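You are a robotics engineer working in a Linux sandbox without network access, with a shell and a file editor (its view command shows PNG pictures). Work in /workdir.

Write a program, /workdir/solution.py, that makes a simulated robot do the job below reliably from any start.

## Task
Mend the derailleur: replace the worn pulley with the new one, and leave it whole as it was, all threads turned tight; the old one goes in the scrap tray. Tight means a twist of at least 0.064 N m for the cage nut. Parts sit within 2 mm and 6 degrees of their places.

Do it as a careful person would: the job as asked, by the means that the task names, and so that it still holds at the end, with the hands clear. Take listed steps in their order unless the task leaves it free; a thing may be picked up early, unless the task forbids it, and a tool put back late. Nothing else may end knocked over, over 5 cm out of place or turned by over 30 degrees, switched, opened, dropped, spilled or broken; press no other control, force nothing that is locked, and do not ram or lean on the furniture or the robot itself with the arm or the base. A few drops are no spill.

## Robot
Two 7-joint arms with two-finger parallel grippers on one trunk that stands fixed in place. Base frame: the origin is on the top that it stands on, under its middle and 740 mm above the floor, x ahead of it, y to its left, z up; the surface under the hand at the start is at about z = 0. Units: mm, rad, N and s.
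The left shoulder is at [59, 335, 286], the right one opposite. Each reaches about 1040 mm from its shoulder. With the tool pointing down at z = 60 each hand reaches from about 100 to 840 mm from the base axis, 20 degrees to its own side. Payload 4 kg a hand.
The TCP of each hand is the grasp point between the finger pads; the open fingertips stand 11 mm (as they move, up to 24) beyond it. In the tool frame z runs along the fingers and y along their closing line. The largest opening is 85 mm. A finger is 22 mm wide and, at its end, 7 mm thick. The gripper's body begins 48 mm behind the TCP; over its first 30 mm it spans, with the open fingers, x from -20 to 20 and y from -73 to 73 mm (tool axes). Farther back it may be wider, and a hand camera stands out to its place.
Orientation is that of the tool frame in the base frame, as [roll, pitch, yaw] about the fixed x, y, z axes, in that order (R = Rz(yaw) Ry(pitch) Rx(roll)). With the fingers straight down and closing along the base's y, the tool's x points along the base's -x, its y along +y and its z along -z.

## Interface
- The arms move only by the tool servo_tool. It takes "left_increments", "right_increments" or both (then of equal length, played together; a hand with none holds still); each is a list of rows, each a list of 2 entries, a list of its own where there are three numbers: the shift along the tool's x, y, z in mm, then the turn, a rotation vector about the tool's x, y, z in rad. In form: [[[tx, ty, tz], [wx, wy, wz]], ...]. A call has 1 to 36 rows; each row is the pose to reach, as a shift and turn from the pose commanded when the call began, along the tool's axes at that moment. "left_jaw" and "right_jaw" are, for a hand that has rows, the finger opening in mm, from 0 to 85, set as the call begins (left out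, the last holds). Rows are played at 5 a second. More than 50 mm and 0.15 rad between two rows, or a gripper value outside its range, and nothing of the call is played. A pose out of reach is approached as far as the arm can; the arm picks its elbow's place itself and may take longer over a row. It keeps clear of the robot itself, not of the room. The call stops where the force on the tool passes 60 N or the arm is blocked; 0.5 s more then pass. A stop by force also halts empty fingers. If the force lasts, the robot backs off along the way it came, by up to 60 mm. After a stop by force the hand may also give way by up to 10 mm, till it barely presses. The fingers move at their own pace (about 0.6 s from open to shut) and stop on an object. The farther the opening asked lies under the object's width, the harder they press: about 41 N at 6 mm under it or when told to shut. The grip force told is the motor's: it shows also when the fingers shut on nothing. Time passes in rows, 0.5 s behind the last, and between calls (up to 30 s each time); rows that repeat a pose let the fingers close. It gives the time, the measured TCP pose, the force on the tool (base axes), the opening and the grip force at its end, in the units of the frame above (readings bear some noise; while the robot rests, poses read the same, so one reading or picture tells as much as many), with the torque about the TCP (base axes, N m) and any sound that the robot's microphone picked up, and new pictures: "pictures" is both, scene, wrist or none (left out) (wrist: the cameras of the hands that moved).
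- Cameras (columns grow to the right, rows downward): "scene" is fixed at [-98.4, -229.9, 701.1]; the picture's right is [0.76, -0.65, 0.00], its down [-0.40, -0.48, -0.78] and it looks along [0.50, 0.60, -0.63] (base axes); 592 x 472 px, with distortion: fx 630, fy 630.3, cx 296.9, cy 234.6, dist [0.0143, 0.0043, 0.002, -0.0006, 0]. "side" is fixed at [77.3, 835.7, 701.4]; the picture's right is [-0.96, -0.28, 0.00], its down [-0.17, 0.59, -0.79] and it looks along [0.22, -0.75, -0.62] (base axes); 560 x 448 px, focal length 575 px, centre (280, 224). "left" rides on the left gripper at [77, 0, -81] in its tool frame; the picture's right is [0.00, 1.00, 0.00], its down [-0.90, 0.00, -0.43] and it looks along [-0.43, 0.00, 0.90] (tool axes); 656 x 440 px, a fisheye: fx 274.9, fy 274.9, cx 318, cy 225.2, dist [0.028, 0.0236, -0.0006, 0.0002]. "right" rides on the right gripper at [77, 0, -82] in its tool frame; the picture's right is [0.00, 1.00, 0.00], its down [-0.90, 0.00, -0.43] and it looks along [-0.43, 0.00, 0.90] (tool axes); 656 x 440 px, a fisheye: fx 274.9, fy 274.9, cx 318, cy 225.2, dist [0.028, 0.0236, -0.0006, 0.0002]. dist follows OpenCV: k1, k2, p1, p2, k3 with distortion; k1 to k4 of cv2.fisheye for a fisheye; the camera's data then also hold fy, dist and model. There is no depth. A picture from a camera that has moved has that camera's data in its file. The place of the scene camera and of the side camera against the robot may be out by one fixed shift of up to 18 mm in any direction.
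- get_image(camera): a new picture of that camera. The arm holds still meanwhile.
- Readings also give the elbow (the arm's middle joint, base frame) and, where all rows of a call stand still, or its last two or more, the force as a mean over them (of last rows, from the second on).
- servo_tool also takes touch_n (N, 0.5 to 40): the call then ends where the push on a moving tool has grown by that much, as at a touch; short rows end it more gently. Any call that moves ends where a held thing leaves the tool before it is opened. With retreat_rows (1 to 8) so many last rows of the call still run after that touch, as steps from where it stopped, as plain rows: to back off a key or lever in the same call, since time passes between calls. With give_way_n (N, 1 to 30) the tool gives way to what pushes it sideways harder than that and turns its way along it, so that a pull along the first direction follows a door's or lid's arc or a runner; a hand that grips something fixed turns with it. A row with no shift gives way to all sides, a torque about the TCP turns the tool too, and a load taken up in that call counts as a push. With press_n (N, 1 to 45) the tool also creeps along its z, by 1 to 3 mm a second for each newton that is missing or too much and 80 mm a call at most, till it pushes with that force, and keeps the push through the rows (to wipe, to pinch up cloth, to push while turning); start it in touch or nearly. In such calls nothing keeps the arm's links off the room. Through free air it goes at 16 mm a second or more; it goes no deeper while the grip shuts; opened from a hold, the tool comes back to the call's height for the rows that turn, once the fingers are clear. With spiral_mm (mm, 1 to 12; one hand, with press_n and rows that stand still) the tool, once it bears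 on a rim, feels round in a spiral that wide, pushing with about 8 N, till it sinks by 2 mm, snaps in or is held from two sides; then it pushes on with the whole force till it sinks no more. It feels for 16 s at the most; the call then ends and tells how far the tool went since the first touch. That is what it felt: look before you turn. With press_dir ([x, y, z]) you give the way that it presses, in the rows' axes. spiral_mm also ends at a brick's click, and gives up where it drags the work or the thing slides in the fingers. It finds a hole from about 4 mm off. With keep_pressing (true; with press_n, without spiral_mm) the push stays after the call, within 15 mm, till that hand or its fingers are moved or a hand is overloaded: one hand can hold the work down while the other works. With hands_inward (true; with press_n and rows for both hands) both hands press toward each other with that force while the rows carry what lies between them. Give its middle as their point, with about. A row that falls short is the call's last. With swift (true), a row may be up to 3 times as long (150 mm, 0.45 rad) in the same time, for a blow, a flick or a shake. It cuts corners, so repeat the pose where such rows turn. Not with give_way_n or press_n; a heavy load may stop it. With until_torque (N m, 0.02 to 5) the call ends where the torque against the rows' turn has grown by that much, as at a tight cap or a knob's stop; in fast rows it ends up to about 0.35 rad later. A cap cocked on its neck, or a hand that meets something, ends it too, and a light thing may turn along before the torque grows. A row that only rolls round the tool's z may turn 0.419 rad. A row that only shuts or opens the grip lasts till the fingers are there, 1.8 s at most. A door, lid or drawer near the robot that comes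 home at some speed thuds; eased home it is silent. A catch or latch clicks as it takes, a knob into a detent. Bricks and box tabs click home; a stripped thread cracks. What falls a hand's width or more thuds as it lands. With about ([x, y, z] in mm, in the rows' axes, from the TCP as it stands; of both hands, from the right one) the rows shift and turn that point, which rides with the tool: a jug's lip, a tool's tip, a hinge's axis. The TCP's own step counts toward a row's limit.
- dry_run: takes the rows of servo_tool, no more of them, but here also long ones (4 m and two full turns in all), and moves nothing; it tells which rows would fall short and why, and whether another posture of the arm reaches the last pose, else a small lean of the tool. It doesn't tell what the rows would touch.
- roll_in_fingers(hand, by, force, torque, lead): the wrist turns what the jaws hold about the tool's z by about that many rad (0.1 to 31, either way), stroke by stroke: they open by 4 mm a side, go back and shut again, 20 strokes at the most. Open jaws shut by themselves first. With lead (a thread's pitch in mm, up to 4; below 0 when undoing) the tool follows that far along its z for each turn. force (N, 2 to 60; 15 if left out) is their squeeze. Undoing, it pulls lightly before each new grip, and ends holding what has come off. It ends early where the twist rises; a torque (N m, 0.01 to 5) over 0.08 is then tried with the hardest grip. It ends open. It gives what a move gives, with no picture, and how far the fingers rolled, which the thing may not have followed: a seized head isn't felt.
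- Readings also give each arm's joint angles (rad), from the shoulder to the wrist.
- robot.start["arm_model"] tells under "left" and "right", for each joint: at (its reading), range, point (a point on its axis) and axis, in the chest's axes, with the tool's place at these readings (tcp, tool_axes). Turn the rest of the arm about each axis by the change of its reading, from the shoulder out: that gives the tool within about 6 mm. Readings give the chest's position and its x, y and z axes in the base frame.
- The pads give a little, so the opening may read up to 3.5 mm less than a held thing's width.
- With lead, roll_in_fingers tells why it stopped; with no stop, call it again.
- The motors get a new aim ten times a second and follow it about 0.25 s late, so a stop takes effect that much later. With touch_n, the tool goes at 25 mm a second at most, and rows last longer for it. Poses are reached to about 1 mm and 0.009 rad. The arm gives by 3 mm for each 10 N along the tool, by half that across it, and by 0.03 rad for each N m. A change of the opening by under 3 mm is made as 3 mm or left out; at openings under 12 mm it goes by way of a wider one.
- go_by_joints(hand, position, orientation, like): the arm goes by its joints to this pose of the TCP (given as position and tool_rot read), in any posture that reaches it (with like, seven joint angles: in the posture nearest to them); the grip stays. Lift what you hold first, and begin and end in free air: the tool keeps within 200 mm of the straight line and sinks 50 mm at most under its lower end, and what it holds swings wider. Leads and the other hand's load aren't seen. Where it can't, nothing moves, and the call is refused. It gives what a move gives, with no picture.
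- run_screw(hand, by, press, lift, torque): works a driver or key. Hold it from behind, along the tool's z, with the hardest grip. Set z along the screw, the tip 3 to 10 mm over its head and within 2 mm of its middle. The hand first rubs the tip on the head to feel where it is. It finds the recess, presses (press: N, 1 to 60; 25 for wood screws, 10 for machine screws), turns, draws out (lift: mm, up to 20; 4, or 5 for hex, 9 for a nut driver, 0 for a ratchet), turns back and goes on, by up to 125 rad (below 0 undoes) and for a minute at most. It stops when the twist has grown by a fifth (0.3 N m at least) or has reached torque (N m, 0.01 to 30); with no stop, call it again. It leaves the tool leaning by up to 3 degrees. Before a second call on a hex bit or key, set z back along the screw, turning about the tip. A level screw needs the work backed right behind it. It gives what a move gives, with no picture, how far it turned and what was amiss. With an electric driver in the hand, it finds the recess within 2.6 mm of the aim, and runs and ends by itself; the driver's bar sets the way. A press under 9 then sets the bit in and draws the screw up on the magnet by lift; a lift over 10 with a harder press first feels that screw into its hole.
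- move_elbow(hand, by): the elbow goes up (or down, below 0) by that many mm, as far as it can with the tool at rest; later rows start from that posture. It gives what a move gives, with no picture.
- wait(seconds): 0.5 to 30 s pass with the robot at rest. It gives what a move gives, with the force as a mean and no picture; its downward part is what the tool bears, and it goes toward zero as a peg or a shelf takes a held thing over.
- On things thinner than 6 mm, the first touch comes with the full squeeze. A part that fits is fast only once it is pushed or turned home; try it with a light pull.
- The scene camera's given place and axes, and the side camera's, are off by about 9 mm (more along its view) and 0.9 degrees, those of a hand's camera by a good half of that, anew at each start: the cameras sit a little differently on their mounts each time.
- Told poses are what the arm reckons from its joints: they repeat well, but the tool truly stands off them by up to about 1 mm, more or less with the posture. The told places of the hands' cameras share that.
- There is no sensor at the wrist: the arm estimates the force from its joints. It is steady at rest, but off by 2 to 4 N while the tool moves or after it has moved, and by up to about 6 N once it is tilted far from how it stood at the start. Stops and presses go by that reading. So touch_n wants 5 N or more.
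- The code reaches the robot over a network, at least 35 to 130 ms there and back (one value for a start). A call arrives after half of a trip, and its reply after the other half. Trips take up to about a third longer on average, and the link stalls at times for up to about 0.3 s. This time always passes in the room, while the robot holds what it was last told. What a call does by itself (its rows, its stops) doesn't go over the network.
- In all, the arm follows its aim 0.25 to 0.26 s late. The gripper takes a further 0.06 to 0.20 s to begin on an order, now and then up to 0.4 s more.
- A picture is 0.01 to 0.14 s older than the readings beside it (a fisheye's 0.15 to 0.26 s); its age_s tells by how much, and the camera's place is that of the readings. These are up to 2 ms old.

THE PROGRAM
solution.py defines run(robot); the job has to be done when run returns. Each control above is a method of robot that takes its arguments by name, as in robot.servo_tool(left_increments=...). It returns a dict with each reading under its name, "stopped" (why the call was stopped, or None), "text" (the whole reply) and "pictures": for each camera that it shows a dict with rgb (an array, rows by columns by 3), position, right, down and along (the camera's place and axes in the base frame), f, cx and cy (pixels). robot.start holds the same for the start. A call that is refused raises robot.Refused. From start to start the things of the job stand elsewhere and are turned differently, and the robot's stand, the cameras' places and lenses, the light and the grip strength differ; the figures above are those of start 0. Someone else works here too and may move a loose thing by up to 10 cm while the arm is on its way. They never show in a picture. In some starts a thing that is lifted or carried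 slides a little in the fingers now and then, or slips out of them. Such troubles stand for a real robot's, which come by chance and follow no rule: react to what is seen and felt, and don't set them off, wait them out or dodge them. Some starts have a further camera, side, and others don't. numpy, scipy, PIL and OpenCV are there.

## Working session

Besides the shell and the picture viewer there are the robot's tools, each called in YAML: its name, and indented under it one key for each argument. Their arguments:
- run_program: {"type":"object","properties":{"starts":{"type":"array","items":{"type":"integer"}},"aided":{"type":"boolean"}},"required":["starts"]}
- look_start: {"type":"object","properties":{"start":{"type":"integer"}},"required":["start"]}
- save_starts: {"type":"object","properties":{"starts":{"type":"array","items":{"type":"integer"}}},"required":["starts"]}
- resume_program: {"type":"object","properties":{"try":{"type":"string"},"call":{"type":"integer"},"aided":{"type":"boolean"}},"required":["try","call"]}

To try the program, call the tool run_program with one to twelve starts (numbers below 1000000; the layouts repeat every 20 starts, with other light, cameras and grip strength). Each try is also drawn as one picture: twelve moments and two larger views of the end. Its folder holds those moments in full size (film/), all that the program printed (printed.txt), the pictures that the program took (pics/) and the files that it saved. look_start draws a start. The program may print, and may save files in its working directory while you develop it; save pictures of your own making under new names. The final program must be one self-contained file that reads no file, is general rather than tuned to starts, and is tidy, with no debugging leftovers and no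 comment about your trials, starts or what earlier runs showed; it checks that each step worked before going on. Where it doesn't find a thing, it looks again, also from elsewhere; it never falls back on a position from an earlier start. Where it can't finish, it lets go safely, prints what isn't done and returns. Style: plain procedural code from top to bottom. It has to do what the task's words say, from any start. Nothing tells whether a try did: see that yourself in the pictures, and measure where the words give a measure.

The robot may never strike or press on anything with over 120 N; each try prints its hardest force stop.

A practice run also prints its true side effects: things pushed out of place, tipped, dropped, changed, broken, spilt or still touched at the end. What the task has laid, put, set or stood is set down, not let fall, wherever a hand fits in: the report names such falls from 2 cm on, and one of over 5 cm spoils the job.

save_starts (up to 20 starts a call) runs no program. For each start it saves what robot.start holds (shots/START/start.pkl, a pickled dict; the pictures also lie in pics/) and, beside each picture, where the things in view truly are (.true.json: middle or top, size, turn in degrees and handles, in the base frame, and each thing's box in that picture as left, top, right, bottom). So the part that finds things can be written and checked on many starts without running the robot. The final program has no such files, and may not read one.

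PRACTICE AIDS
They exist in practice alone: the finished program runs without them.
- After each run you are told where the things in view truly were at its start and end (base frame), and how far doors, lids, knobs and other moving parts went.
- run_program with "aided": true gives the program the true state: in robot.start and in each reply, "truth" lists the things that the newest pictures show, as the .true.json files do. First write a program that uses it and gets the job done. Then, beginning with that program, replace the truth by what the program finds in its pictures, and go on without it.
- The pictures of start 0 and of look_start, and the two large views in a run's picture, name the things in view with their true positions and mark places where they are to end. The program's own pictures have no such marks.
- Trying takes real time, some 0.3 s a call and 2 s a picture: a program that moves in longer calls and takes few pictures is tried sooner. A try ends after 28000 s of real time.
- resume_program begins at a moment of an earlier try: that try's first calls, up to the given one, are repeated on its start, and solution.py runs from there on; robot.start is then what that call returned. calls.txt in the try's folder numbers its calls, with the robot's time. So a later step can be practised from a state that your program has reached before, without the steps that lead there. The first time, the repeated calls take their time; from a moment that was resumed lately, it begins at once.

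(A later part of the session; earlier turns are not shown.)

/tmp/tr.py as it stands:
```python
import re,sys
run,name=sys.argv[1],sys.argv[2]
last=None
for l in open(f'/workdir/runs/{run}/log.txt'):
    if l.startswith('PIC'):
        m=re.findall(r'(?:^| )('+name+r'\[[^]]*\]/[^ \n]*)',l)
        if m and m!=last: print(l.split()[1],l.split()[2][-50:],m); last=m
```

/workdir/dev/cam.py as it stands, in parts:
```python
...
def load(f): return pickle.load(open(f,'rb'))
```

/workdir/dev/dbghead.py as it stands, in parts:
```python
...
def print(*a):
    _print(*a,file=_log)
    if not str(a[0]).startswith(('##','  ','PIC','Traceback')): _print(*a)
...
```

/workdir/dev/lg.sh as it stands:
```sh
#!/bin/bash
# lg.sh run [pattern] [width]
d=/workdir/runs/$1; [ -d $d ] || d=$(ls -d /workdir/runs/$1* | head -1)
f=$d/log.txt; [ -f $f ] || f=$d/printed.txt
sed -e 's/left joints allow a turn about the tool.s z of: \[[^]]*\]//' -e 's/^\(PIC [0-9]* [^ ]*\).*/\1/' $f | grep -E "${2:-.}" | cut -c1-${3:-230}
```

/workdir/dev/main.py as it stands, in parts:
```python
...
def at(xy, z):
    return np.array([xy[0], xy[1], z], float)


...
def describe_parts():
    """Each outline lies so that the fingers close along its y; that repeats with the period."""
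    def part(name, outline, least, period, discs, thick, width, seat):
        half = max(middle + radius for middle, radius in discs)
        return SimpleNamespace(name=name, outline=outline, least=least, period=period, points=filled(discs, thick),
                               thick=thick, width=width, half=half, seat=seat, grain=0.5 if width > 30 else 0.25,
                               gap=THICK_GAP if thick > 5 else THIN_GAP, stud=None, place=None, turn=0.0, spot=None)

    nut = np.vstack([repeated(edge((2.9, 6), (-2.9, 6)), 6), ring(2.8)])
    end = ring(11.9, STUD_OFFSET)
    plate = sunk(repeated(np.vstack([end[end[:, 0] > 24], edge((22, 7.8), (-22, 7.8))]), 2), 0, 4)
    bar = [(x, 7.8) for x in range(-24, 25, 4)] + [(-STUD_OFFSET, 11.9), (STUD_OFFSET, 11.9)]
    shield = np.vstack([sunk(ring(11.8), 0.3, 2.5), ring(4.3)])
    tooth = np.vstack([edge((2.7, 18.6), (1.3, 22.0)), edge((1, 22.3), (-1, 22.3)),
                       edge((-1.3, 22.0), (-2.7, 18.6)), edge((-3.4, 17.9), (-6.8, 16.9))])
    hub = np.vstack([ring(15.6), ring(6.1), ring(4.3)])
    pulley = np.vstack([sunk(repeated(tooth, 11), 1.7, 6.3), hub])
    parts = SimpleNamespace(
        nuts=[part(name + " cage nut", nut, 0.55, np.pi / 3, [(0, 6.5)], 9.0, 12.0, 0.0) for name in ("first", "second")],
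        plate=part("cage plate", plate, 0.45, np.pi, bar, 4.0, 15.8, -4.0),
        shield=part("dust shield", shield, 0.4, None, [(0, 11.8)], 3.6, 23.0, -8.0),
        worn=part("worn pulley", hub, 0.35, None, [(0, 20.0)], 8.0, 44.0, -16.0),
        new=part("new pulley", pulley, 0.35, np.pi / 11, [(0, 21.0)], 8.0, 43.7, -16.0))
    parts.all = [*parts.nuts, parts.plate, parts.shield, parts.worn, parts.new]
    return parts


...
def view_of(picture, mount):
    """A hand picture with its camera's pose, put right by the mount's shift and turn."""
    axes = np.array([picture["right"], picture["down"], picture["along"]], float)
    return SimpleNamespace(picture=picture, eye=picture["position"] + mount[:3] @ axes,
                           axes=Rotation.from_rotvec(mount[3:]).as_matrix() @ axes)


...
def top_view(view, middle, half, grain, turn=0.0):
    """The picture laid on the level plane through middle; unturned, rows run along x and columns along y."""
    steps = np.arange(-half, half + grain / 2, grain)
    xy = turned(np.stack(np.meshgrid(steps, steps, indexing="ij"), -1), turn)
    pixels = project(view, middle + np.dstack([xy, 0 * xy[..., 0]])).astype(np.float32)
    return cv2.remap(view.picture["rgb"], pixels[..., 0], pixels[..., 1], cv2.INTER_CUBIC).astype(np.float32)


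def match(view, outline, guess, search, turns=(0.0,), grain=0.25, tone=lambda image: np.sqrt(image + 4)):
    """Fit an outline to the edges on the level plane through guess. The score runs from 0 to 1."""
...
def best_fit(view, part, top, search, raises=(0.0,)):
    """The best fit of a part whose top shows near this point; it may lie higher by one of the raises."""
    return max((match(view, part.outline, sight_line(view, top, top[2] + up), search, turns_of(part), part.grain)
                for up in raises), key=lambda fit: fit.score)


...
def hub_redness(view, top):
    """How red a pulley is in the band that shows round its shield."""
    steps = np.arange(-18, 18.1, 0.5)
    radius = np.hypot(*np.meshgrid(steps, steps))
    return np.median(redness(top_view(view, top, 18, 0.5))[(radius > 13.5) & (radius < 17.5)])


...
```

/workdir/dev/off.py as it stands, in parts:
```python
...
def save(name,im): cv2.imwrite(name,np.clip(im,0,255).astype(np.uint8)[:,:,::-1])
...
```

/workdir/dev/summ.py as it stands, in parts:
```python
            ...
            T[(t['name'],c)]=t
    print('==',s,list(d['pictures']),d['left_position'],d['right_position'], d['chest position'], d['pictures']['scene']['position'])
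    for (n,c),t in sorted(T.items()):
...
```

View /tmp/b1.png

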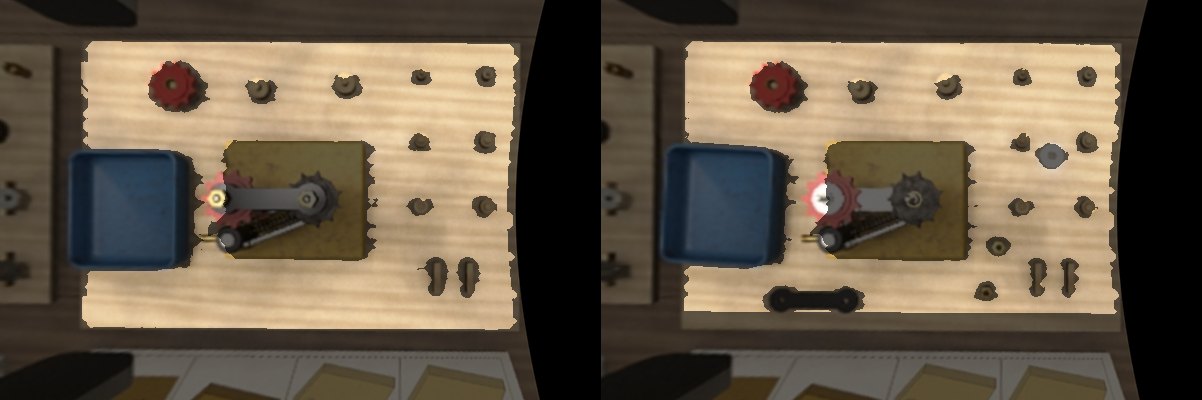

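```bash
cd /workdir; dev/lg.sh 019_start69 '.' 210 | sed 's#handle/handle/##; s#/<genexpr>/match##' | sed -n '/ck_park_second/,$p' | sed -n '/slipped/,$p' | grep -v "look_round\|fly\|^PIC" | head -44; python3 /tmp/tr.py 019_start69 cage_nut | tail -22 | cut -c1-200 | head -8
```

```text
The second cage nut slipped out of the fingers.
## attempt 0 second cage nut take False
  441.6 rt776 set_jaw p[418.7 390.3 145.9] e[0. 0. 0.] F[0.3, -0.8, -1.1] Tz-0.02 w20.8/0.0 
## searched second cage nut (array([506.8, 357.5,   4.5]), array([ 0.189, -0.144,  0.971]), np.float64(1.009267448364188))
   fit 38 1 fish_out/look_closer/best_fit [508.49 359.42   8.96] 0.543 score 0.63
   fit 38 2 fish_out/look_closer/nut_on_its_side/match [506.62 358.54  10.46] 0.089 score 0.83
## grip choice (array([498.797, 357.843,  24.078]), np.float64(-3.05), np.float64(-0.5), 29.0) 80.01568516196613
  479.3 rt803 fish_out/feel/move p[498.8 358.   85.8] e[ 0.   0.2 -0.3] F[1.1, -1.5, -0.5] Tz0.25 w28.8/0.1 
  483.0 rt806 fish_out/feel/move p[498.8 358.3  30.6] e[0.  0.5 4.1] F[-0.4, 1.2, -1.8] Tz-0.06 w28.8/0.0  | stopped in row 15 (left hand): the force on the tool changed by as much as was asked; t
  483.8 rt807 fish_out/move p[498.8 358.5  31.9] e[0.  0.2 0.6] F[-0.4, 1.1, -1.6] Tz-0.13 w29.2/0.1 
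  484.9 rt808 fish_out/grip/set_jaw p[497.5 357.8  33.2] e[-1.3 -0.5  1.9] F[-2.2, -1.0, 1.8] Tz0.1 w0.0/13.4 
  485.9 rt809 fish_out/grip/set_jaw p[498.2 357.9  31.6] e[-0.6 -0.4  0.3] F[-0.2, -0.1, -2.2] Tz0.05 w20.8/0.1 
## attempt 1 second cage nut fish False
  486.6 rt809 set_jaw p[498.3 358.   31.8] e[-0.5 -0.3  0.5] F[-0.3, 0.0, -2.3] Tz0.04 w20.8/0.1 
## searched second cage nut (array([515. , 354.7,   4.6]), array([ 0.094, -0.063,  0.994]), np.float64(1.1441970037279015))
   fit 44 1 fish_out/look_closer/best_fit [513.43 357.96   9.09] 0.033 score 0.50
   fit 44 2 fish_out/look_closer/nut_on_its_side/match [513.71 356.    10.59] 0.094 score 0.75
## grip choice (array([505.945, 355.261,  23.83 ]), np.float64(-3.05), np.float64(-0.25), 20.0) 70.34240159814499
  523.3 rt835 fish_out/feel/move p[505.7 354.7  85.7] e[-0.2 -0.6 -0.2] F[1.1, -0.7, 1.5] Tz0.22 w20.0/0.1 
  526.9 rt837 fish_out/feel/move p[505.6 354.8  34. ] e[-0.3 -0.5  7.9] F[-0.2, -0.5, -2.1] Tz0.02 w20.0/0.1  | stopped in row 15 (left hand): the force on the tool changed by as much as was asked
  527.6 rt838 fish_out/move p[505.6 354.8  34.1] e[ 0.   0.  -0.1] F[-0.3, -0.5, -2.1] Tz0.02 w20.0/0.0 
  528.8 rt839 fish_out/grip/set_jaw p[505.5 355.5  36.6] e[-0.1  0.7  2.4] F[0.0, -0.4, 1.4] Tz0.01 w0.0/13.1 
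  530.2 rt840 fish_out/grip/set_jaw p[505.3 355.5  36.7] e[-0.3  0.7  2.5] F[1.9, -0.6, -1.8] Tz0.07 w20.8/0.0 
## attempt 2 second cage nut fish False
  530.9 rt840 set_jaw p[505.4 355.5  36.8] e[-0.2  0.7  2.6] F[1.7, -0.7, -2.1] Tz0.07 w20.8/0.1 
## searched second cage nut (array([516. , 357. ,   5.3]), array([0.148, 0.231, 0.962]), np.float64(1.1527982955154163))
   fit 50 1 fish_out/look_closer/best_fit [516.4  358.88   9.84] 0.907 score 0.48
   fit 50 2 fish_out/look_closer/nut_on_its_side/match [514.56 358.07  11.34] 0.029 score 0.73
## grip choice (array([506.709, 357.839,  24.078]), np.float64(-3.11), np.float64(-0.5), 29.0) 93.95939819990629
  568.9 rt867 fish_out/feel/move p[506.1 357.6  85.8] e[-0.6 -0.2 -0.3] F[2.1, 0.4, -1.3] Tz0.14 w29.5/0.2 
  572.3 rt869 fish_out/feel/move p[506.3 357.4  35.8] e[-0.4 -0.4  9.3] F[0.7, -1.3, -0.5] Tz0.12 w29.5/0.0  | stopped in row 15 (left hand): the force on the tool changed by as much as was asked;
  573.1 rt870 fish_out/move p[506.3 357.5  36. ] e[ 0.   0.1 -0.5] F[0.7, -1.4, -0.5] Tz0.13 w29.5/0.0 
  574.2 rt870 fish_out/grip/set_jaw p[505.9 357.6  36.1] e[-0.4  0.2 -0.4] F[0.1, -1.8, -0.2] Tz0.19 w0.0/13.4 
  575.2 rt871 fish_out/grip/set_jaw p[506.8 358.   36. ] e[ 0.5  0.6 -0.5] F[0.5, -0.9, -0.9] Tz0.06 w20.8/0.1 
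## attempt 3 second cage nut fish False
  575.9 rt871 set_jaw p[506.7 358.   36. ] e[ 0.4  0.6 -0.5] F[0.4, -0.9, -0.7] Tz0.07 w20.8/0.1 
## searched second cage nut (array([517.7, 355.3,   5.8]), array([ 0.175, -0.038,  0.984]), np.float64(1.1689608220248289))
   fit 56 1 fish_out/look_closer/best_fit [517.62 357.3   10.28] 0.170 score 0.50
   fit 56 2 fish_out/look_closer/nut_on_its_side/match [516.32 357.17  11.78] 3.108 score 0.73
## grip choice (array([508.476, 357.427,  24.078]), np.float64(-3.17), np.float64(-0.5), 29.0) 121.94040381983305
  613.9 rt898 fish_out/feel/move p[508.3 357.4  85.9] e[-0.2 -0.  -0.2] F[0.8, -1.4, 1.7] Tz0.3 w29.2/0.0 
  617.8 rt901 fish_out/feel/move p[508.  357.6  30.1] e[-0.5  0.2  3.6] F[-1.5, 0.2, -1.2] Tz0.02 w29.2/0.1  | stopped in row 15 (left hand): the force on the tool changed by as much as was asked;
  618.6 rt901 fish_out/move p[508.  357.4  30.1] e[ 0.  -0.2 -0.7] F[-1.3, 0.4, -1.2] Tz0.01 w29.5/0.1 
  619.7 rt902 fish_out/grip/set_jaw p[507.4 357.8  31.9] e[-0.6  0.2  1.1] F[-0.1, 0.4, 3.7] Tz0.06 w0.0/13.1 
1 find_stand/look_at/look ['cage_nut[365, 332, 98]/-90.0/0', 'cage_nut[365, 268, 98]/-90.0/0']
19 ndle/search_for/search_for/look_round/look_at/look ['cage_nut[369, 373, 14]/119.0/0', 'cage_nut[365, 268, 98]/-90.0/0']
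25 handle/handle/pick_up/look_at/look ['cage_nut[374, 387, 14]/119.0/0', 'cage_nut[365, 268, 98]/-90.0/0']
27 handle/handle/look_round/look_at/look ['cage_nut[374, 388, 14]/90.0/0', 'cage_nut[365, 268, 98]/-90.0/0']
33 ndle/search_for/search_for/look_round/look_at/look ['cage_nut[374, 388, 14]/90.0/0', 'cage_nut[507, 359, 6]/-85.0/90']
39 ndle/search_for/search_for/look_round/look_at/look ['cage_nut[374, 388, 14]/90.0/0', 'cage_nut[514, 357, 6]/-88.0/90']
45 ndle/search_for/search_for/look_round/look_at/look ['cage_nut[374, 388, 14]/90.0/0', 'cage_nut[515, 359, 6]/-88.0/90']
51 ndle/search_for/search_for/look_round/look_at/look ['cage_nut[374, 388, 14]/90.0/0', 'cage_nut[516, 358, 6]/-89.0/90']
```

```bash
cd /workdir; dev/lg.sh 019_start63 '.' 210 | sed 's#handle/handle/##; s#/<genexpr>/match##' | sed -n '/ck_put_on_cage_plate/,$p' | grep -v "look_round\|fly\|^PIC" | head -14; python3 /tmp/tr.py 019_start63 outer_cage_plate | cut -c1-200; python3 /tmp/tr.py 018_start46 'scrap_tray' | cut -c1-150;  python3 /tmp/tr.py 019_start63 'scrap_tray' | cut -c1-150; dev/lg.sh 019_start63 '## park cage' 
```

```text
## CHECK ck_put_on_cage_plate.pkl 1049.8
## grip choice (array([413.561, 263.765,  33.914]), np.float64(-1.57), np.float64(0.0), 24.8) 0.0008611370006843533
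   fit 96 1 pick_up/best_fit [401.4  273.2   13.86] 2.132 score 0.17
## attempt 0 cage plate take False
  1057.0 rt1428 set_jaw p[413.4 223.  146.2] e[-0.   0.   0.2] F[-2.8, -0.5, 0.5] Tz0.01 w45.2/0.1 
## searched cage plate (array([375.4, 103.4,  34. ]), array([ 0.974, -0.017,  0.226]), np.float64(-0.1938456233436775))
## searched cage plate (array([417.6, 214.5,  14.7]), array([-0.213,  0.036,  0.976]), np.float64(0.9692903153335118))
   fit 102 1 fish_out/look_closer/best_fit [419.11 214.29  16.66] 1.588 score 0.61
## grip choice (array([419.111, 214.286,  34.712]), np.float64(-4.69), np.float64(0.0), 32.8) 6.355610492520715
  1102.2 rt1458 fish_out/feel/move p[419.  213.9  88.1] e[-0.1 -0.4  0.1] F[-2.4, -0.2, -0.8] Tz0.3 w32.8/0.1 
  1105.6 rt1459 fish_out/feel/move p[419.3 214.1  33.4] e[ 0.2 -0.2 -0.5] F[-1.2, 0.6, 0.4] Tz0.13 w32.8/0.1 
  1106.8 rt1462 fish_out/grip/set_jaw p[419.2 214.1  33.4] e[ 0.1 -0.2 -0.5] F[-1.0, 1.1, 0.4] Tz0.12 w15.9/37.2 
## gripped cage plate [-0.28  0.05 23.14] 15.9
  1110.4 rt1466 fish_out/feel/move p[418.6 214.5  92. ] e[-0.5  0.2  0.1] F[-1.7, 0.9, -0.5] Tz0.06 w15.9/36.4 
1 find_stand/look_at/look ['outer_cage_plate[315, 350, 92]/-90.0/0']
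40 handle/handle/look_round/look_at/look ['outer_cage_plate[413, 264, 11]/-90.0/0']
74 handle/handle/scrap/look_at/look ['outer_cage_plate[419, 213, 11]/-89.0/0']
103 handle/handle/pick_up/look_at/look ['outer_cage_plate[411, 264, 11]/89.0/0']
105 handle/handle/put_on/sight_stand/look_at/look ['outer_cage_plate[315, 298, 124]/90.0/0']
106 ndle/search_for/search_for/look_round/look_at/look ['outer_cage_plate[316, 331, 102]/90.0/15']
112 handle/handle/pick_up/look_at/look ['outer_cage_plate[411, 263, 11]/-90.0/0']
114 handle/handle/put_on/sight_stand/look_at/look ['outer_cage_plate[315, 299, 124]/-90.0/0']
115 handle/handle/look_round/look_at/look ['outer_cage_plate[315, 350, 92]/-90.0/0']
139 handle/handle/look_round/look_at/look ['outer_cage_plate[315, 351, 92]/-90.0/0']
163 inspect/sight_stand/look_at/look ['outer_cage_plate[315, 351, 92]/-91.0/0']
1 find_stand/look_at/look ['scrap_tray[359, 150, 13]/-80.0/None']
2 calibrate/look_at/look ['scrap_tray[359, 150, 13]/-80.0/None', 'scrap_tray[359, 150, 22]/-80.0/0']
7 calibrate/sight_stand/look_at/look ['scrap_tray[359, 150, 13]/-81.0/None', 'scrap_tray[359, 150, 22]/-81.0/0']
61 handle/handle/survey/look_round/look_at/look ['scrap_tray[359, 150, 13]/-81.0/None']
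62 handle/handle/survey/look_round/look_at/look ['scrap_tray[359, 150, 13]/-81.0/None', 'scrap_tray[359, 150, 22]/-81.0/0']
69 ndle/search_for/search_for/look_round/look_at/look ['scrap_tray[359, 150, 13]/-81.0/None']
70 ndle/search_for/search_for/look_round/look_at/look ['scrap_tray[359, 150, 13]/-81.0/None', 'scrap_tray[359, 150, 22]/-81.0/0']
103 handle/handle/pick_up/look_at/look ['scrap_tray[361, 151, 13]/-81.0/None', 'scrap_tray[361, 151, 22]/-81.0/0']
142 handle/handle/fish_out/look_at/look ['scrap_tray[361, 151, 13]/-81.0/None']
144 dbg_failure/look_at/look ['scrap_tray[361, 151, 13]/-81.0/None', 'scrap_tray[361, 151, 22]/-81.0/0']
1 find_stand/look_at/look ['scrap_tray[325, 192, 13]/-90.0/None']
2 calibrate/look_at/look ['scrap_tray[325, 192, 13]/-90.0/None', 'scrap_tray[325, 192, 22]/-90.0/0']
60 ndle/search_for/search_for/look_round/look_at/look ['scrap_tray[325, 191, 13]/-90.0/None', 'scrap_tray[325, 191, 22]/-90.0/0']
62 ndle/search_for/search_for/look_round/look_at/look ['scrap_tray[325, 191, 13]/-90.0/None']
63 ndle/search_for/search_for/look_round/look_at/look ['scrap_tray[325, 191, 13]/-90.0/None', 'scrap_tray[325, 191, 22]/-90.0/0']
68 ndle/search_for/search_for/look_round/look_at/look ['scrap_tray[325, 191, 13]/-90.0/None']
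69 ndle/search_for/search_for/look_round/look_at/look ['scrap_tray[325, 191, 13]/-90.0/None', 'scrap_tray[325, 191, 22]/-90.0/0']
77 handle/handle/look_round/look_at/look ['scrap_tray[325, 191, 13]/-90.0/None']
78 handle/handle/look_round/look_at/look ['scrap_tray[325, 191, 13]/-90.0/None', 'scrap_tray[325, 191, 22]/-90.0/0']
## park cage plate [414.017 263.951   9.864] -0.9006843328922471
## park cage plate [411.118 263.786   9.864] 0.8008239713878069
## park cage plate [411.118 263.786   9.864] 0.10015553513400022
```

```bash
cd /workdir; dev/lg.sh 019_start63 '.' 170 | sed 's#handle/handle/##; s#/<genexpr>/match##' | sed -n '/^PIC 71/,/^PIC 75/p'; grep "^PIC 7[0-4]" runs/019_start63/log.txt | grep -o "PIC [0-9]*\|outer_cage_plate[^/]*\|worn_pulley[^/]*" | xargs
```

```text
PIC 71 fish_out/look_closer/look_at/look
   fit 71 1 fish_out/look_closer/best_fit [333.22 264.77  27.29] -0.000 score 0.56
## grip choice (array([333.218, 264.767,  39.869]), np.float64(-4.72), np.float64(0.0), 61.0) 10.171340598477109
  812.0 rt1131 fish_out/fly/fly/move p[332.2 243.  153. ] e[-0.2 -0.  -0.2] F[-2.9, -2.3, 0.3] Tz0.07 w61.2/0.1 
  815.0 rt1133 fish_out/fly/fly/move p[332.8 265.5 145.5] e[-0.4  0.7 -0.5] F[-1.9, -0.7, -0.1] Tz0.13 w61.2/0.0 
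  815.9 rt1133 fish_out/fly/fly p[332.8 265.3 145.5] e[-0.4  0.5 -0.5] F[-2.1, -0.9, -0.2] Tz0.13 w61.2/0.0 
  819.5 rt1135 fish_out/feel/move p[332.7 264.9  87.5] e[-0.5  0.1  0. ] F[-2.1, -0.1, -0.3] Tz0.29 w61.2/0.0 
  822.9 rt1137 fish_out/feel/move p[332.6 264.5  32.5] e[-0.6 -0.3 -0.4] F[-0.4, -0.5, -0.2] Tz0.24 w61.2/0.1 
  824.6 rt1140 fish_out/grip/set_jaw p[333.  264.6  32.9] e[-0.2 -0.2  0. ] F[-1.7, -0.9, -0.3] Tz0.2 w44.1/36.2 
## gripped worn pulley [-0.17 -0.21 21.31] 44.1
  828.2 rt1146 fish_out/feel/move p[333.5 265.4  91.4] e[0.3 0.6 0. ] F[-1.5, -0.6, -2.0] Tz0.01 w44.1/36.5 
  831.6 rt1149 fish_out/feel/move p[332.9 265.1 145.9] e[-0.3  0.3 -0.1] F[-0.4, -0.4, -0.6] Tz-0.03 w44.1/36.7 
  833.4 rt1151 fish_out/park/carry/fly/fly/move p[333.1 264.9 166.4] e[-0.1  0.1  0.4] F[-0.9, 0.1, -0.9] Tz0.05 w44.1/36.1 
  836.6 rt1154 fish_out/park/carry/fly/fly/move p[398.8 351.2 166.1] e[-0.3  0.7  0.1] F[-1.5, -1.6, 0.0] Tz0.22 w44.1/36.9 
  837.5 rt1154 fish_out/park/carry/fly/fly p[399.2 350.9 166. ] e[0.1 0.4 0. ] F[-1.4, -1.9, 0.1] Tz0.21 w44.1/36.7 
  839.0 rt1155 fish_out/park/move p[398.2 351.1  87. ] e[-0.9  0.6 -0.2] F[-1.4, -0.3, 0.3] Tz0.09 w44.1/37.4 
  842.2 rt1159 fish_out/park/land/feel/move p[400.2 350.8  36.4] e[1.1 0.3 1.2] F[2.0, 2.4, 3.6] Tz0.09 w44.1/37.2 
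  844.2 rt1165 fish_out/park/land/feel/move p[398.6 350.2  32.6] e[-0.5 -0.3 11.4] F[-0.8, 2.3, 0.7] Tz0.14 w44.1/37.1  | stopped in row 7 (left hand): the 
## park worn pulley [398.975 350.455   9.864] 1.4238593821054906
  845.3 rt1166 fish_out/park/release/set_jaw p[398.6 350.2  32.5] e[ 0.   0.  -0.1] F[-0.4, 2.3, -0.4] Tz0.14 w53.6/0.2 
  846.6 rt1167 fish_out/park/release/feel/move p[399.2 350.6  45.1] e[0.6 0.4 0.5] F[-1.4, 1.6, -1.3] Tz0.03 w53.6/0.0 
## attempt 2 worn pulley fish True
## grip choice (array([398.39 , 350.21 ,  32.445]), np.float64(-2.88), np.float64(0.0), 53.0) 1.3089969389957468
  848.7 rt1168 pick_up/look_at/fly/fly/move p[398.9 351.1 146.2] e[0.3 0.9 0.2] F[-1.4, 0.4, -0.7] Tz-0.1 w53.6/0.0 
  849.9 rt1168 pick_up/look_at/fly/fly/move p[358.3 339.7 145.6] e[-0.   0.1 -0.4] F[-2.2, -1.2, -0.1] Tz0.27 w73.7/0.1 
  850.8 rt1169 pick_up/look_at/fly/fly p[358.3 339.5 145.6] e[-0.  -0.1 -0.4] F[-1.7, -1.4, -0.1] Tz0.32 w73.7/0.1 
PIC 72 pick_up/look_at/look
   fit 72 1 pick_up/best_fit [400.83 350.56  17.86] -0.000 score 0.58
## grip choice (array([400.83 , 350.565,  32.445]), np.float64(-2.88), np.float64(0.0), 53.0) 1.3062712879597227
  853.2 rt1171 pick_up/fly/fly/move p[401.  350.9 145.7] e[ 0.2  0.3 -0.3] F[-4.1, -0.8, 1.6] Tz0.11 w73.7/0.0 
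  854.1 rt1171 pick_up/fly/fly p[400.5 350.8 145.8] e[-0.3  0.2 -0.2] F[-4.2, -0.4, 1.8] Tz0.14 w73.7/0.1 
  855.7 rt1172 pick_up/move p[400.7 350.7  74.2] e[-0.1  0.1 -0.2] F[-2.3, 0.9, -0.9] Tz0.21 w73.7/0.0 
PIC 73 pick_up/look
   fit 73 1 pick_up/match [401.02 350.77  17.86] -0.000 score 0.57
## crossing worn pulley [400.83 350.56  17.86] [400.72 350.59  17.28] 0.1400479966378614 0.5833326674097841 0.574618491279482
  859.2 rt1174 pick_up/move p[400.7 350.7  74.2] e[-0.1  0.1 -0.2] F[-2.4, 1.0, -0.9] Tz0.22 w53.6/0.0 
  862.0 rt1176 pick_up/land/feel/move p[400.4 350.5  32.9] e[-0.4 -0.1 -0.7] F[-0.9, 0.2, -0.2] Tz0.2 w53.6/0.1 
  864.4 rt1185 pick_up/land/feel/move p[401.  350.6  29.1] e[0.2 0.  9.5] F[-2.3, 0.4, -0.3] Tz0.26 w53.6/0.2  | stopped in row 9 (left hand): the force on 
## ground -0.4916779553275461
  865.2 rt1190 pick_up/move p[401.2 350.5  30.3] e[ 0.2 -0.1 -0.1] F[-2.2, 0.1, -2.0] Tz0.25 w53.6/0.1 
  866.7 rt1199 pick_up/grip/set_jaw p[401.2 350.4  30.9] e[ 0.2 -0.2  0.5] F[-2.8, -0.6, 1.7] Tz0.2 w44.1/36.8 
## gripped worn pulley [-0.32 -0.27 21.53] 44.1
  868.3 rt1203 pick_up/feel/move p[400.7 350.2  42. ] e[-0.3 -0.4 -0.4] F[-2.5, -0.5, -1.8] Tz0.1 w44.1/36.9 
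  870.3 rt1205 scrap/look_at/fly/fly/move p[401.  351.2 146.7] e[0.  0.6 0.7] F[-2.8, 1.8, -1.5] Tz0.04 w44.1/36.4 
  873.1 rt1207 scrap/look_at/fly/fly/move p[322.5 156.3 175.8] e[-0.9  0.2 -0.2] F[-1.2, 0.2, 0.1] Tz0.14 w44.1/36.8 
  874.0 rt1207 scrap/look_at/fly/fly p[323.3 156.6 175.8] e[-0.1  0.5 -0.2] F[-2.0, 0.1, 1.0] Tz0.07 w44.1/36.6 
PIC 74 scrap/look_at/look
   fit 74 1 scrap/match [328.11 188.72  34.86] -0.001 score 0.95
## grip choice (array([328.111, 188.722,  36.445]), np.float64(-1.57), np.float64(-1.3518942070961304e-20), 53.0) 0.0020815911538127896
  877.7 rt1211 scrap/carry/fly/fly/move p[328.  189.6 146.1] e[-0.1  0.6  0.1] F[-1.3, -2.2, -1.6] Tz0.12 w44.1/36.4 
  878.5 rt1211 scrap/carry/fly/fly p[328.1 189.5 146.2] e[-0.   0.5  0.2] F[-1.3, -2.4, -1.6] Tz0.12 w44.1/36.8 
  880.1 rt1212 scrap/move p[327.9 189.5  79.9] e[-0.2  0.5 -0.5] F[-0.1, 0.0, -0.5] Tz0.13 w44.1/36.2 
  882.9 rt1214 scrap/land/feel/move p[328.  189.5  39.4] e[-0.1  0.5  0. ] F[-3.1, 1.0, 1.1] Tz0.12 w44.1/36.0 
  885.2 rt1218 scrap/land/feel/move p[327.9 189.1  34.8] e[-0.2  0.1  9.4] F[-2.8, 1.4, 0.1] Tz0.13 w44.1/36.9  | stopped in row 8 (left hand): the force on
## scrap -0.5915232745417995
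  886.2 rt1220 scrap/release/set_jaw p[327.9 189.1  34.7] e[ 0.   0.  -0.1] F[-2.8, 1.4, -0.2] Tz0.14 w52.8/0.0 
  887.6 rt1221 scrap/release/feel/move p[327.7 189.2  47.2] e[-0.2  0.1  0.4] F[-2.9, 0.5, -1.8] Tz0.19 w52.8/0.1 
  889.2 rt1221 look_round/look_at/fly/fly/move p[328.1 189.7 146.6] e[0.2 0.6 0.6] F[-0.5, -0.7, 0.8] Tz0.05 w52.8/0.1 
  890.7 rt1222 look_round/look_at/fly/fly/move p[314.7 200.9 258.7] e[ 0.2  1.1 -0.3] F[-2.2, -0.6, -0.3] Tz0.17 w85.3/0.1 
  891.5 rt1222 look_round/look_at/fly/fly p[314.3 200.2 259. ] e[-0.2  0.4  0. ] F[-2.2, -0.4, 0.1] Tz0.17 w85.3/0.0 
PIC 75 look_round/look_at/look
PIC 70 outer_cage_plate[413, 264, 11] worn_pulley[334, 262, 13] PIC 71 outer_cage_plate[413, 264, 11] worn_pulley[334, 262, 13] PIC 72 outer_cage_plate[413, 264, 11] worn_pulley[401, 350, 13] PIC 73 outer_cage_plate[413, 264, 11] worn_pulley[401, 350, 13] PIC 74 outer_cage_plate[419, 213, 11] worn_pulley[323, 157, 157]
```

```bash
cd /workdir; ls shots/0 pics | head -20; python3 -c "
import json,glob
f=glob.glob('shots/0/pics/*side*.true.json')+glob.glob('shots/0/*side*.true.json'); print(f)
d=json.load(open(f[0]))
for t in (d if isinstance(d,list) else d.get('things',d)):
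    if not any(k in t['name'] for k in ('nut','shield','pulley')): print(t)
" | cut -c1-260 | head -40; python3 -c "
import pickle,cv2
d=pickle.load(open('/workdir/shots/0/start.pkl','rb'))
im=d['pictures']['side']['rgb'][:,:,::-1]
cv2.imwrite('/tmp/b2.png',cv2.resize(im[60:400,0:480],None,fx=2.2,fy=2.2,interpolation=cv2.INTER_CUBIC))"
```

```text
pics:

shots/0:
pics
start.pkl
['shots/0/pics/000_side.true.json']
{'name': 'outer cage plate', 'centre': [315.0, 300.0, 92.0], 'size': [88.0, 24.0, 4.0], 'yaw': -90.0, 'tilt': 0, 'foot_top_z': [90.0, 94.0], 'box': [217, 286, 248, 330]}
{'name': 'scrap tray', 'top': [325.0, 142.0, 13.0], 'size': [90.0, 100.0], 'yaw': -90.0}
{'name': 'pedal cage frame', 'centre': [385.0, -5.0, 65.0], 'size': [72.0, 28.0, 100.0], 'yaw': -90.0, 'tilt': 0, 'foot_top_z': [15.0, 115.0], 'box': [244, 166, 263, 227]}
{'name': 'tread block', 'centre': [390.0, -102.0, 53.0], 'size': [22.0, 25.0, 82.0], 'yaw': -90.0, 'tilt': 0, 'foot_top_z': [12.0, 94.0], 'box': [258, 155, 272, 193]}
{'name': 'tread block', 'centre': [310.0, -102.0, 53.0], 'size': [22.0, 25.0, 82.0], 'yaw': -90.0, 'tilt': 0, 'foot_top_z': [12.0, 94.0], 'box': [296, 160, 311, 199]}
{'name': 'outer end plate', 'centre': [315.0, -5.0, 20.0], 'size': [72.0, 28.0, 3.0], 'yaw': -90.0, 'tilt': 0, 'foot_top_z': [18.0, 21.0], 'box': [279, 210, 297, 233]}
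{'name': 'derailleur leaflet', 'centre': [560.0, 312.0, 133.0], 'size': [420.0, 193.0, 265.0], 'yaw': -90.0, 'tilt': 0, 'foot_top_z': [0.0, 265.0], 'box': [0, 111, 195, 448]}
{'name': 'chrome barrel', 'centre': [245.0, -102.0, 52.0], 'size': [16.0, 16.0, 80.0], 'yaw': -90.0, 'tilt': 0, 'foot_top_z': [12.0, 92.0], 'box': [330, 166, 340, 204]}
{'name': 'black dust cap', 'centre': [248.0, -5.0, 22.0], 'size': [26.0, 26.0, 25.0], 'yaw': -90.0, 'tilt': 0, 'foot_top_z': [9.0, 34.0], 'box': [315, 218, 329, 236]}
```

View /tmp/b2.png

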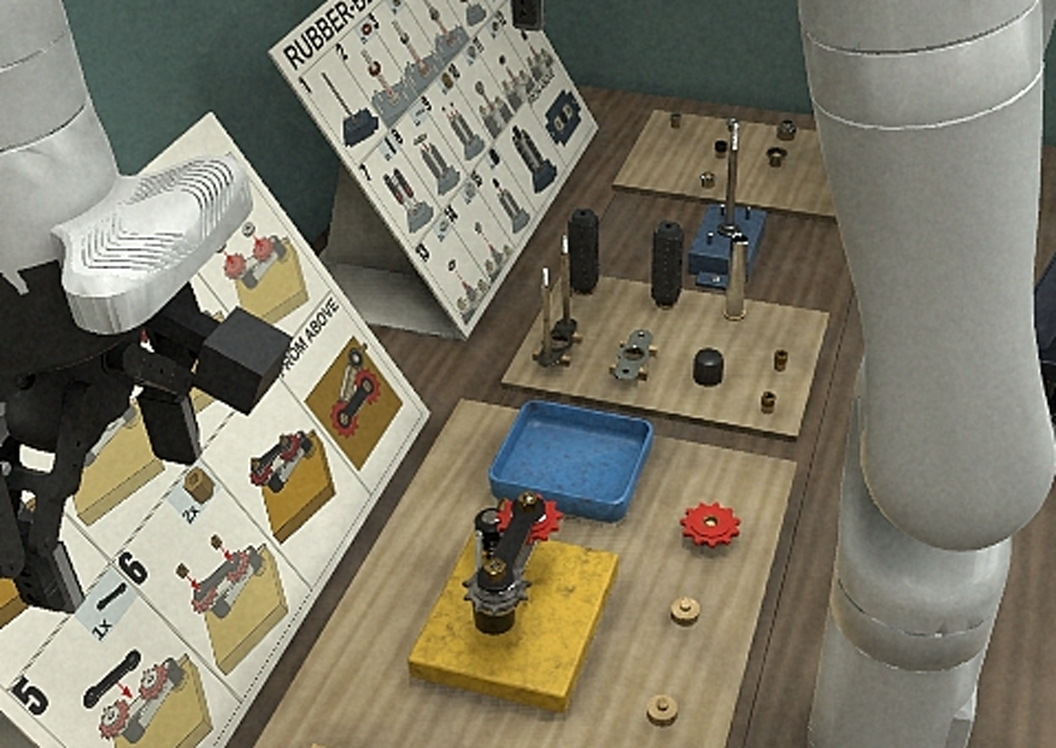

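```bash
cd /workdir; cat > /tmp/f.py <<'E'
exec(open('/workdir/dev/off.py').read())
rows=[]
for name,run,half in (('dust shield','019_start70',18),('outer cage plate','019_start65',50)):
    tiles=[]
    for f in sorted(glob.glob(f'/workdir/runs/{run}/v*.pkl')):
        d=pickle.load(open(f,'rb'))
        if not (d['where'].endswith('pick_up/look') or 'take_off/sight_stand' in d['where']): continue
        v=view_of(d['pic'],d['mount']); p=np.array(d['last']['left_position'])
        for t in d['truth']:
            if t['name']==name and np.linalg.norm((np.array(t['centre'])-p)[:2])<(12 if 'pick' in d['where'] else 0):
                im=top_view(v,np.array(t['centre'])+[0,0,2.],half,half/150).astype(np.uint8).copy()
                cv2.putText(im,'%s t%s'%(f[-7:-4],t['tilt']),(2,14),0,0.5,(255,0,0),1); tiles.append(im[:300,:300])
    rows+=tiles[:2]
    for f in sorted(glob.glob(f'/workdir/runs/019_start63/v*.pkl')):
        d=pickle.load(open(f,'rb'))
        if not d['where'].endswith('pick_up/look'): continue
        v=view_of(d['pic'],d['mount']); p=np.array(d['last']['left_position'])
        T=[t for t in d['truth'] if t['name']==name and np.linalg.norm((np.array(t['centre'])-p)[:2])<12]
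        if T:
            t=T[0]; im=np.clip(top_view(v,np.array(t['centre'])+[0,0,2.],half,half/150),0,255).astype(np.uint8).copy()
            cv2.putText(im,'63 %s t%s'%(f[-7:-4],t['tilt']),(2,14),0,0.5,(255,0,0),1); rows.append(im[:300,:300]); break
while len(rows)%3: rows.append(rows[0]*0)
save('/tmp/b3.png',np.vstack([np.hstack(rows[i:i+3]) for i in range(0,len(rows),3)]))
E
python3 /tmp/f.py
```

```text
(no output)
```

View /tmp/b3.png

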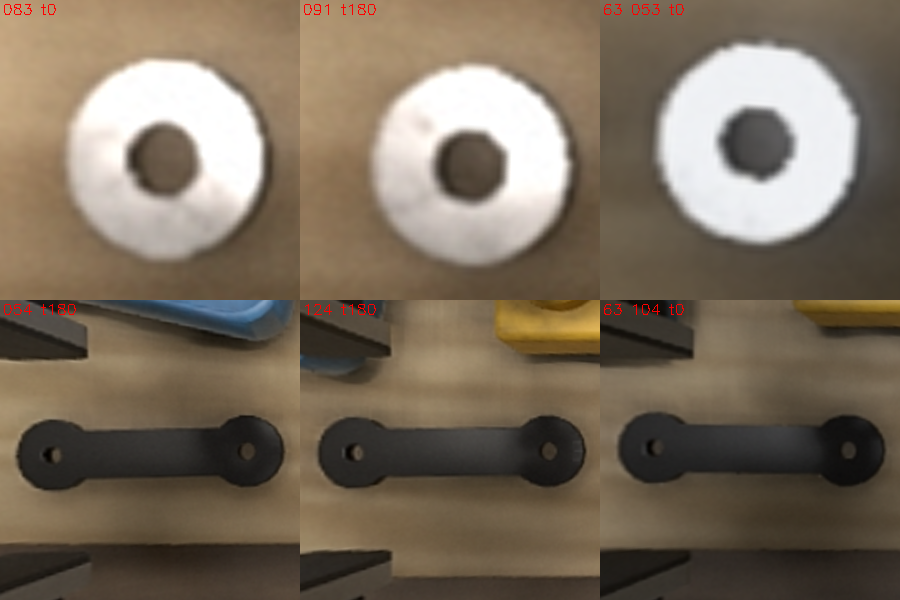

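```bash
cd /workdir; nproc; cat > /tmp/f2.py <<'E'
exec(open('/workdir/dev/off.py').read())
from multiprocessing import Pool
parts=describe_parts()
def one(f):
    d=pickle.load(open(f,'rb')); out=[]
    if 'sight_stand' not in d['where'] or not d['truth']: return out
    v=view_of(d['pic'],d['mount'])
    st=[t for t in d['truth'] if t['name']=='derailleur stand']
    if not st: return out
    K=np.array(st[0]['centre'][:2])+[0,4]; stud=K+[0,32]
    on={t['name'] for t in d['truth'] if 'centre' in t and np.linalg.norm(np.array(t['centre'][:2])-(K if 'plate' in t['name'] else stud))<4 and 80<t['centre'][2]<100}
    top=[n for n in ('cage nut','outer cage plate','dust shield','pulley','worn pulley') if n in on]; top=top[0] if top else 'none'
    if top=='dust shield' and 'worn pulley' in on: top='shield/worn'
    for part in (parts.new,parts.shield,parts.plate,parts.nuts[0]):
        p=at(K if part is parts.plate else stud,d['level']+part.seat+part.thick)
        s=(match(v,part.outline,p,2.5,[d['stand'].turn],part.grain) if part is parts.plate else best_fit(v,part,p,2.5)).score
        out.append((part.name,top,bool(d['held']),s))
    out.append(('red',top+('N' if 'pulley' in on else ''),bool(d['held']),hub_redness(v,at(stud,d['level']-8))))
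    return out
R=sum(Pool(4).map(one,glob.glob('/workdir/runs/01[789]_*/v*.pkl'),chunksize=20),[])
from collections import defaultdict
D=defaultdict(list)
for a,b,h,s in R: D[a,b].append(s)
for k in sorted(D): print(k,len(D[k]),np.percentile(D[k],[0,10,50,90,100]))
E
time python3 /tmp/f2.py
```

```text
2
('cage plate', 'cage nut') 61 [0.71 0.73 0.79 0.84 0.88]
('cage plate', 'dust shield') 9 [0.34 0.39 0.44 0.46 0.48]
('cage plate', 'none') 8 [0.56 0.6  0.65 0.66 0.67]
('cage plate', 'outer cage plate') 42 [0.72 0.75 0.79 0.85 0.88]
('cage plate', 'pulley') 8 [0.44 0.45 0.47 0.49 0.5 ]
('cage plate', 'shield/worn') 15 [0.56 0.58 0.64 0.66 0.68]
('cage plate', 'worn pulley') 10 [0.47 0.49 0.51 0.53 0.53]
('dust shield', 'cage nut') 61 [0.53 0.57 0.68 0.7  0.72]
('dust shield', 'dust shield') 9 [0.5  0.64 0.77 0.85 0.91]
('dust shield', 'none') 8 [0.34 0.38 0.45 0.6  0.64]
('dust shield', 'outer cage plate') 42 [0.48 0.5  0.58 0.63 0.68]
('dust shield', 'pulley') 8 [0.25 0.25 0.27 0.27 0.27]
('dust shield', 'shield/worn') 15 [0.53 0.58 0.77 0.85 0.9 ]
('dust shield', 'worn pulley') 10 [0.23 0.28 0.3  0.31 0.31]
('first cage nut', 'cage nut') 61 [0.67 0.79 0.92 0.96 0.97]
('first cage nut', 'dust shield') 9 [0.22 0.29 0.37 0.46 0.48]
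('first cage nut', 'none') 8 [0.2  0.23 0.31 0.38 0.46]
('first cage nut', 'outer cage plate') 42 [0.23 0.25 0.29 0.32 0.38]
('first cage nut', 'pulley') 8 [0.52 0.55 0.58 0.6  0.62]
('first cage nut', 'shield/worn') 15 [0.14 0.24 0.34 0.41 0.47]
('first cage nut', 'worn pulley') 10 [0.61 0.61 0.64 0.66 0.71]
('new pulley', 'cage nut') 61 [0.47 0.49 0.54 0.56 0.57]
('new pulley', 'dust shield') 9 [0.48 0.49 0.51 0.53 0.57]
('new pulley', 'none') 8 [0.24 0.27 0.31 0.34 0.36]
('new pulley', 'outer cage plate') 42 [0.37 0.39 0.44 0.47 0.49]
('new pulley', 'pulley') 8 [0.58 0.59 0.6  0.65 0.65]
('new pulley', 'shield/worn') 15 [0.47 0.47 0.53 0.53 0.56]
('new pulley', 'worn pulley') 10 [0.62 0.63 0.65 0.68 0.69]
('red', 'cage nut') 54 [0.01 0.01 0.03 0.04 0.05]
('red', 'cage nutN') 7 [0.14 0.14 0.18 0.2  0.2 ]
('red', 'dust shieldN') 9 [0.14 0.17 0.18 0.21 0.23]
('red', 'none') 8 [0.02 0.03 0.06 0.08 0.09]
('red', 'outer cage plate') 36 [0.   0.01 0.03 0.04 0.05]
('red', 'outer cage plateN') 6 [0.13 0.14 0.16 0.2  0.2 ]
('red', 'pulleyN') 8 [0.19 0.2  0.22 0.26 0.26]
('red', 'shield/worn') 15 [-0.    0.    0.02  0.04  0.04]
('red', 'worn pulley') 10 [0.02 0.02 0.04 0.04 0.05]
real	0m11.873s
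user	0m16.831s
sys	0m6.000s
```

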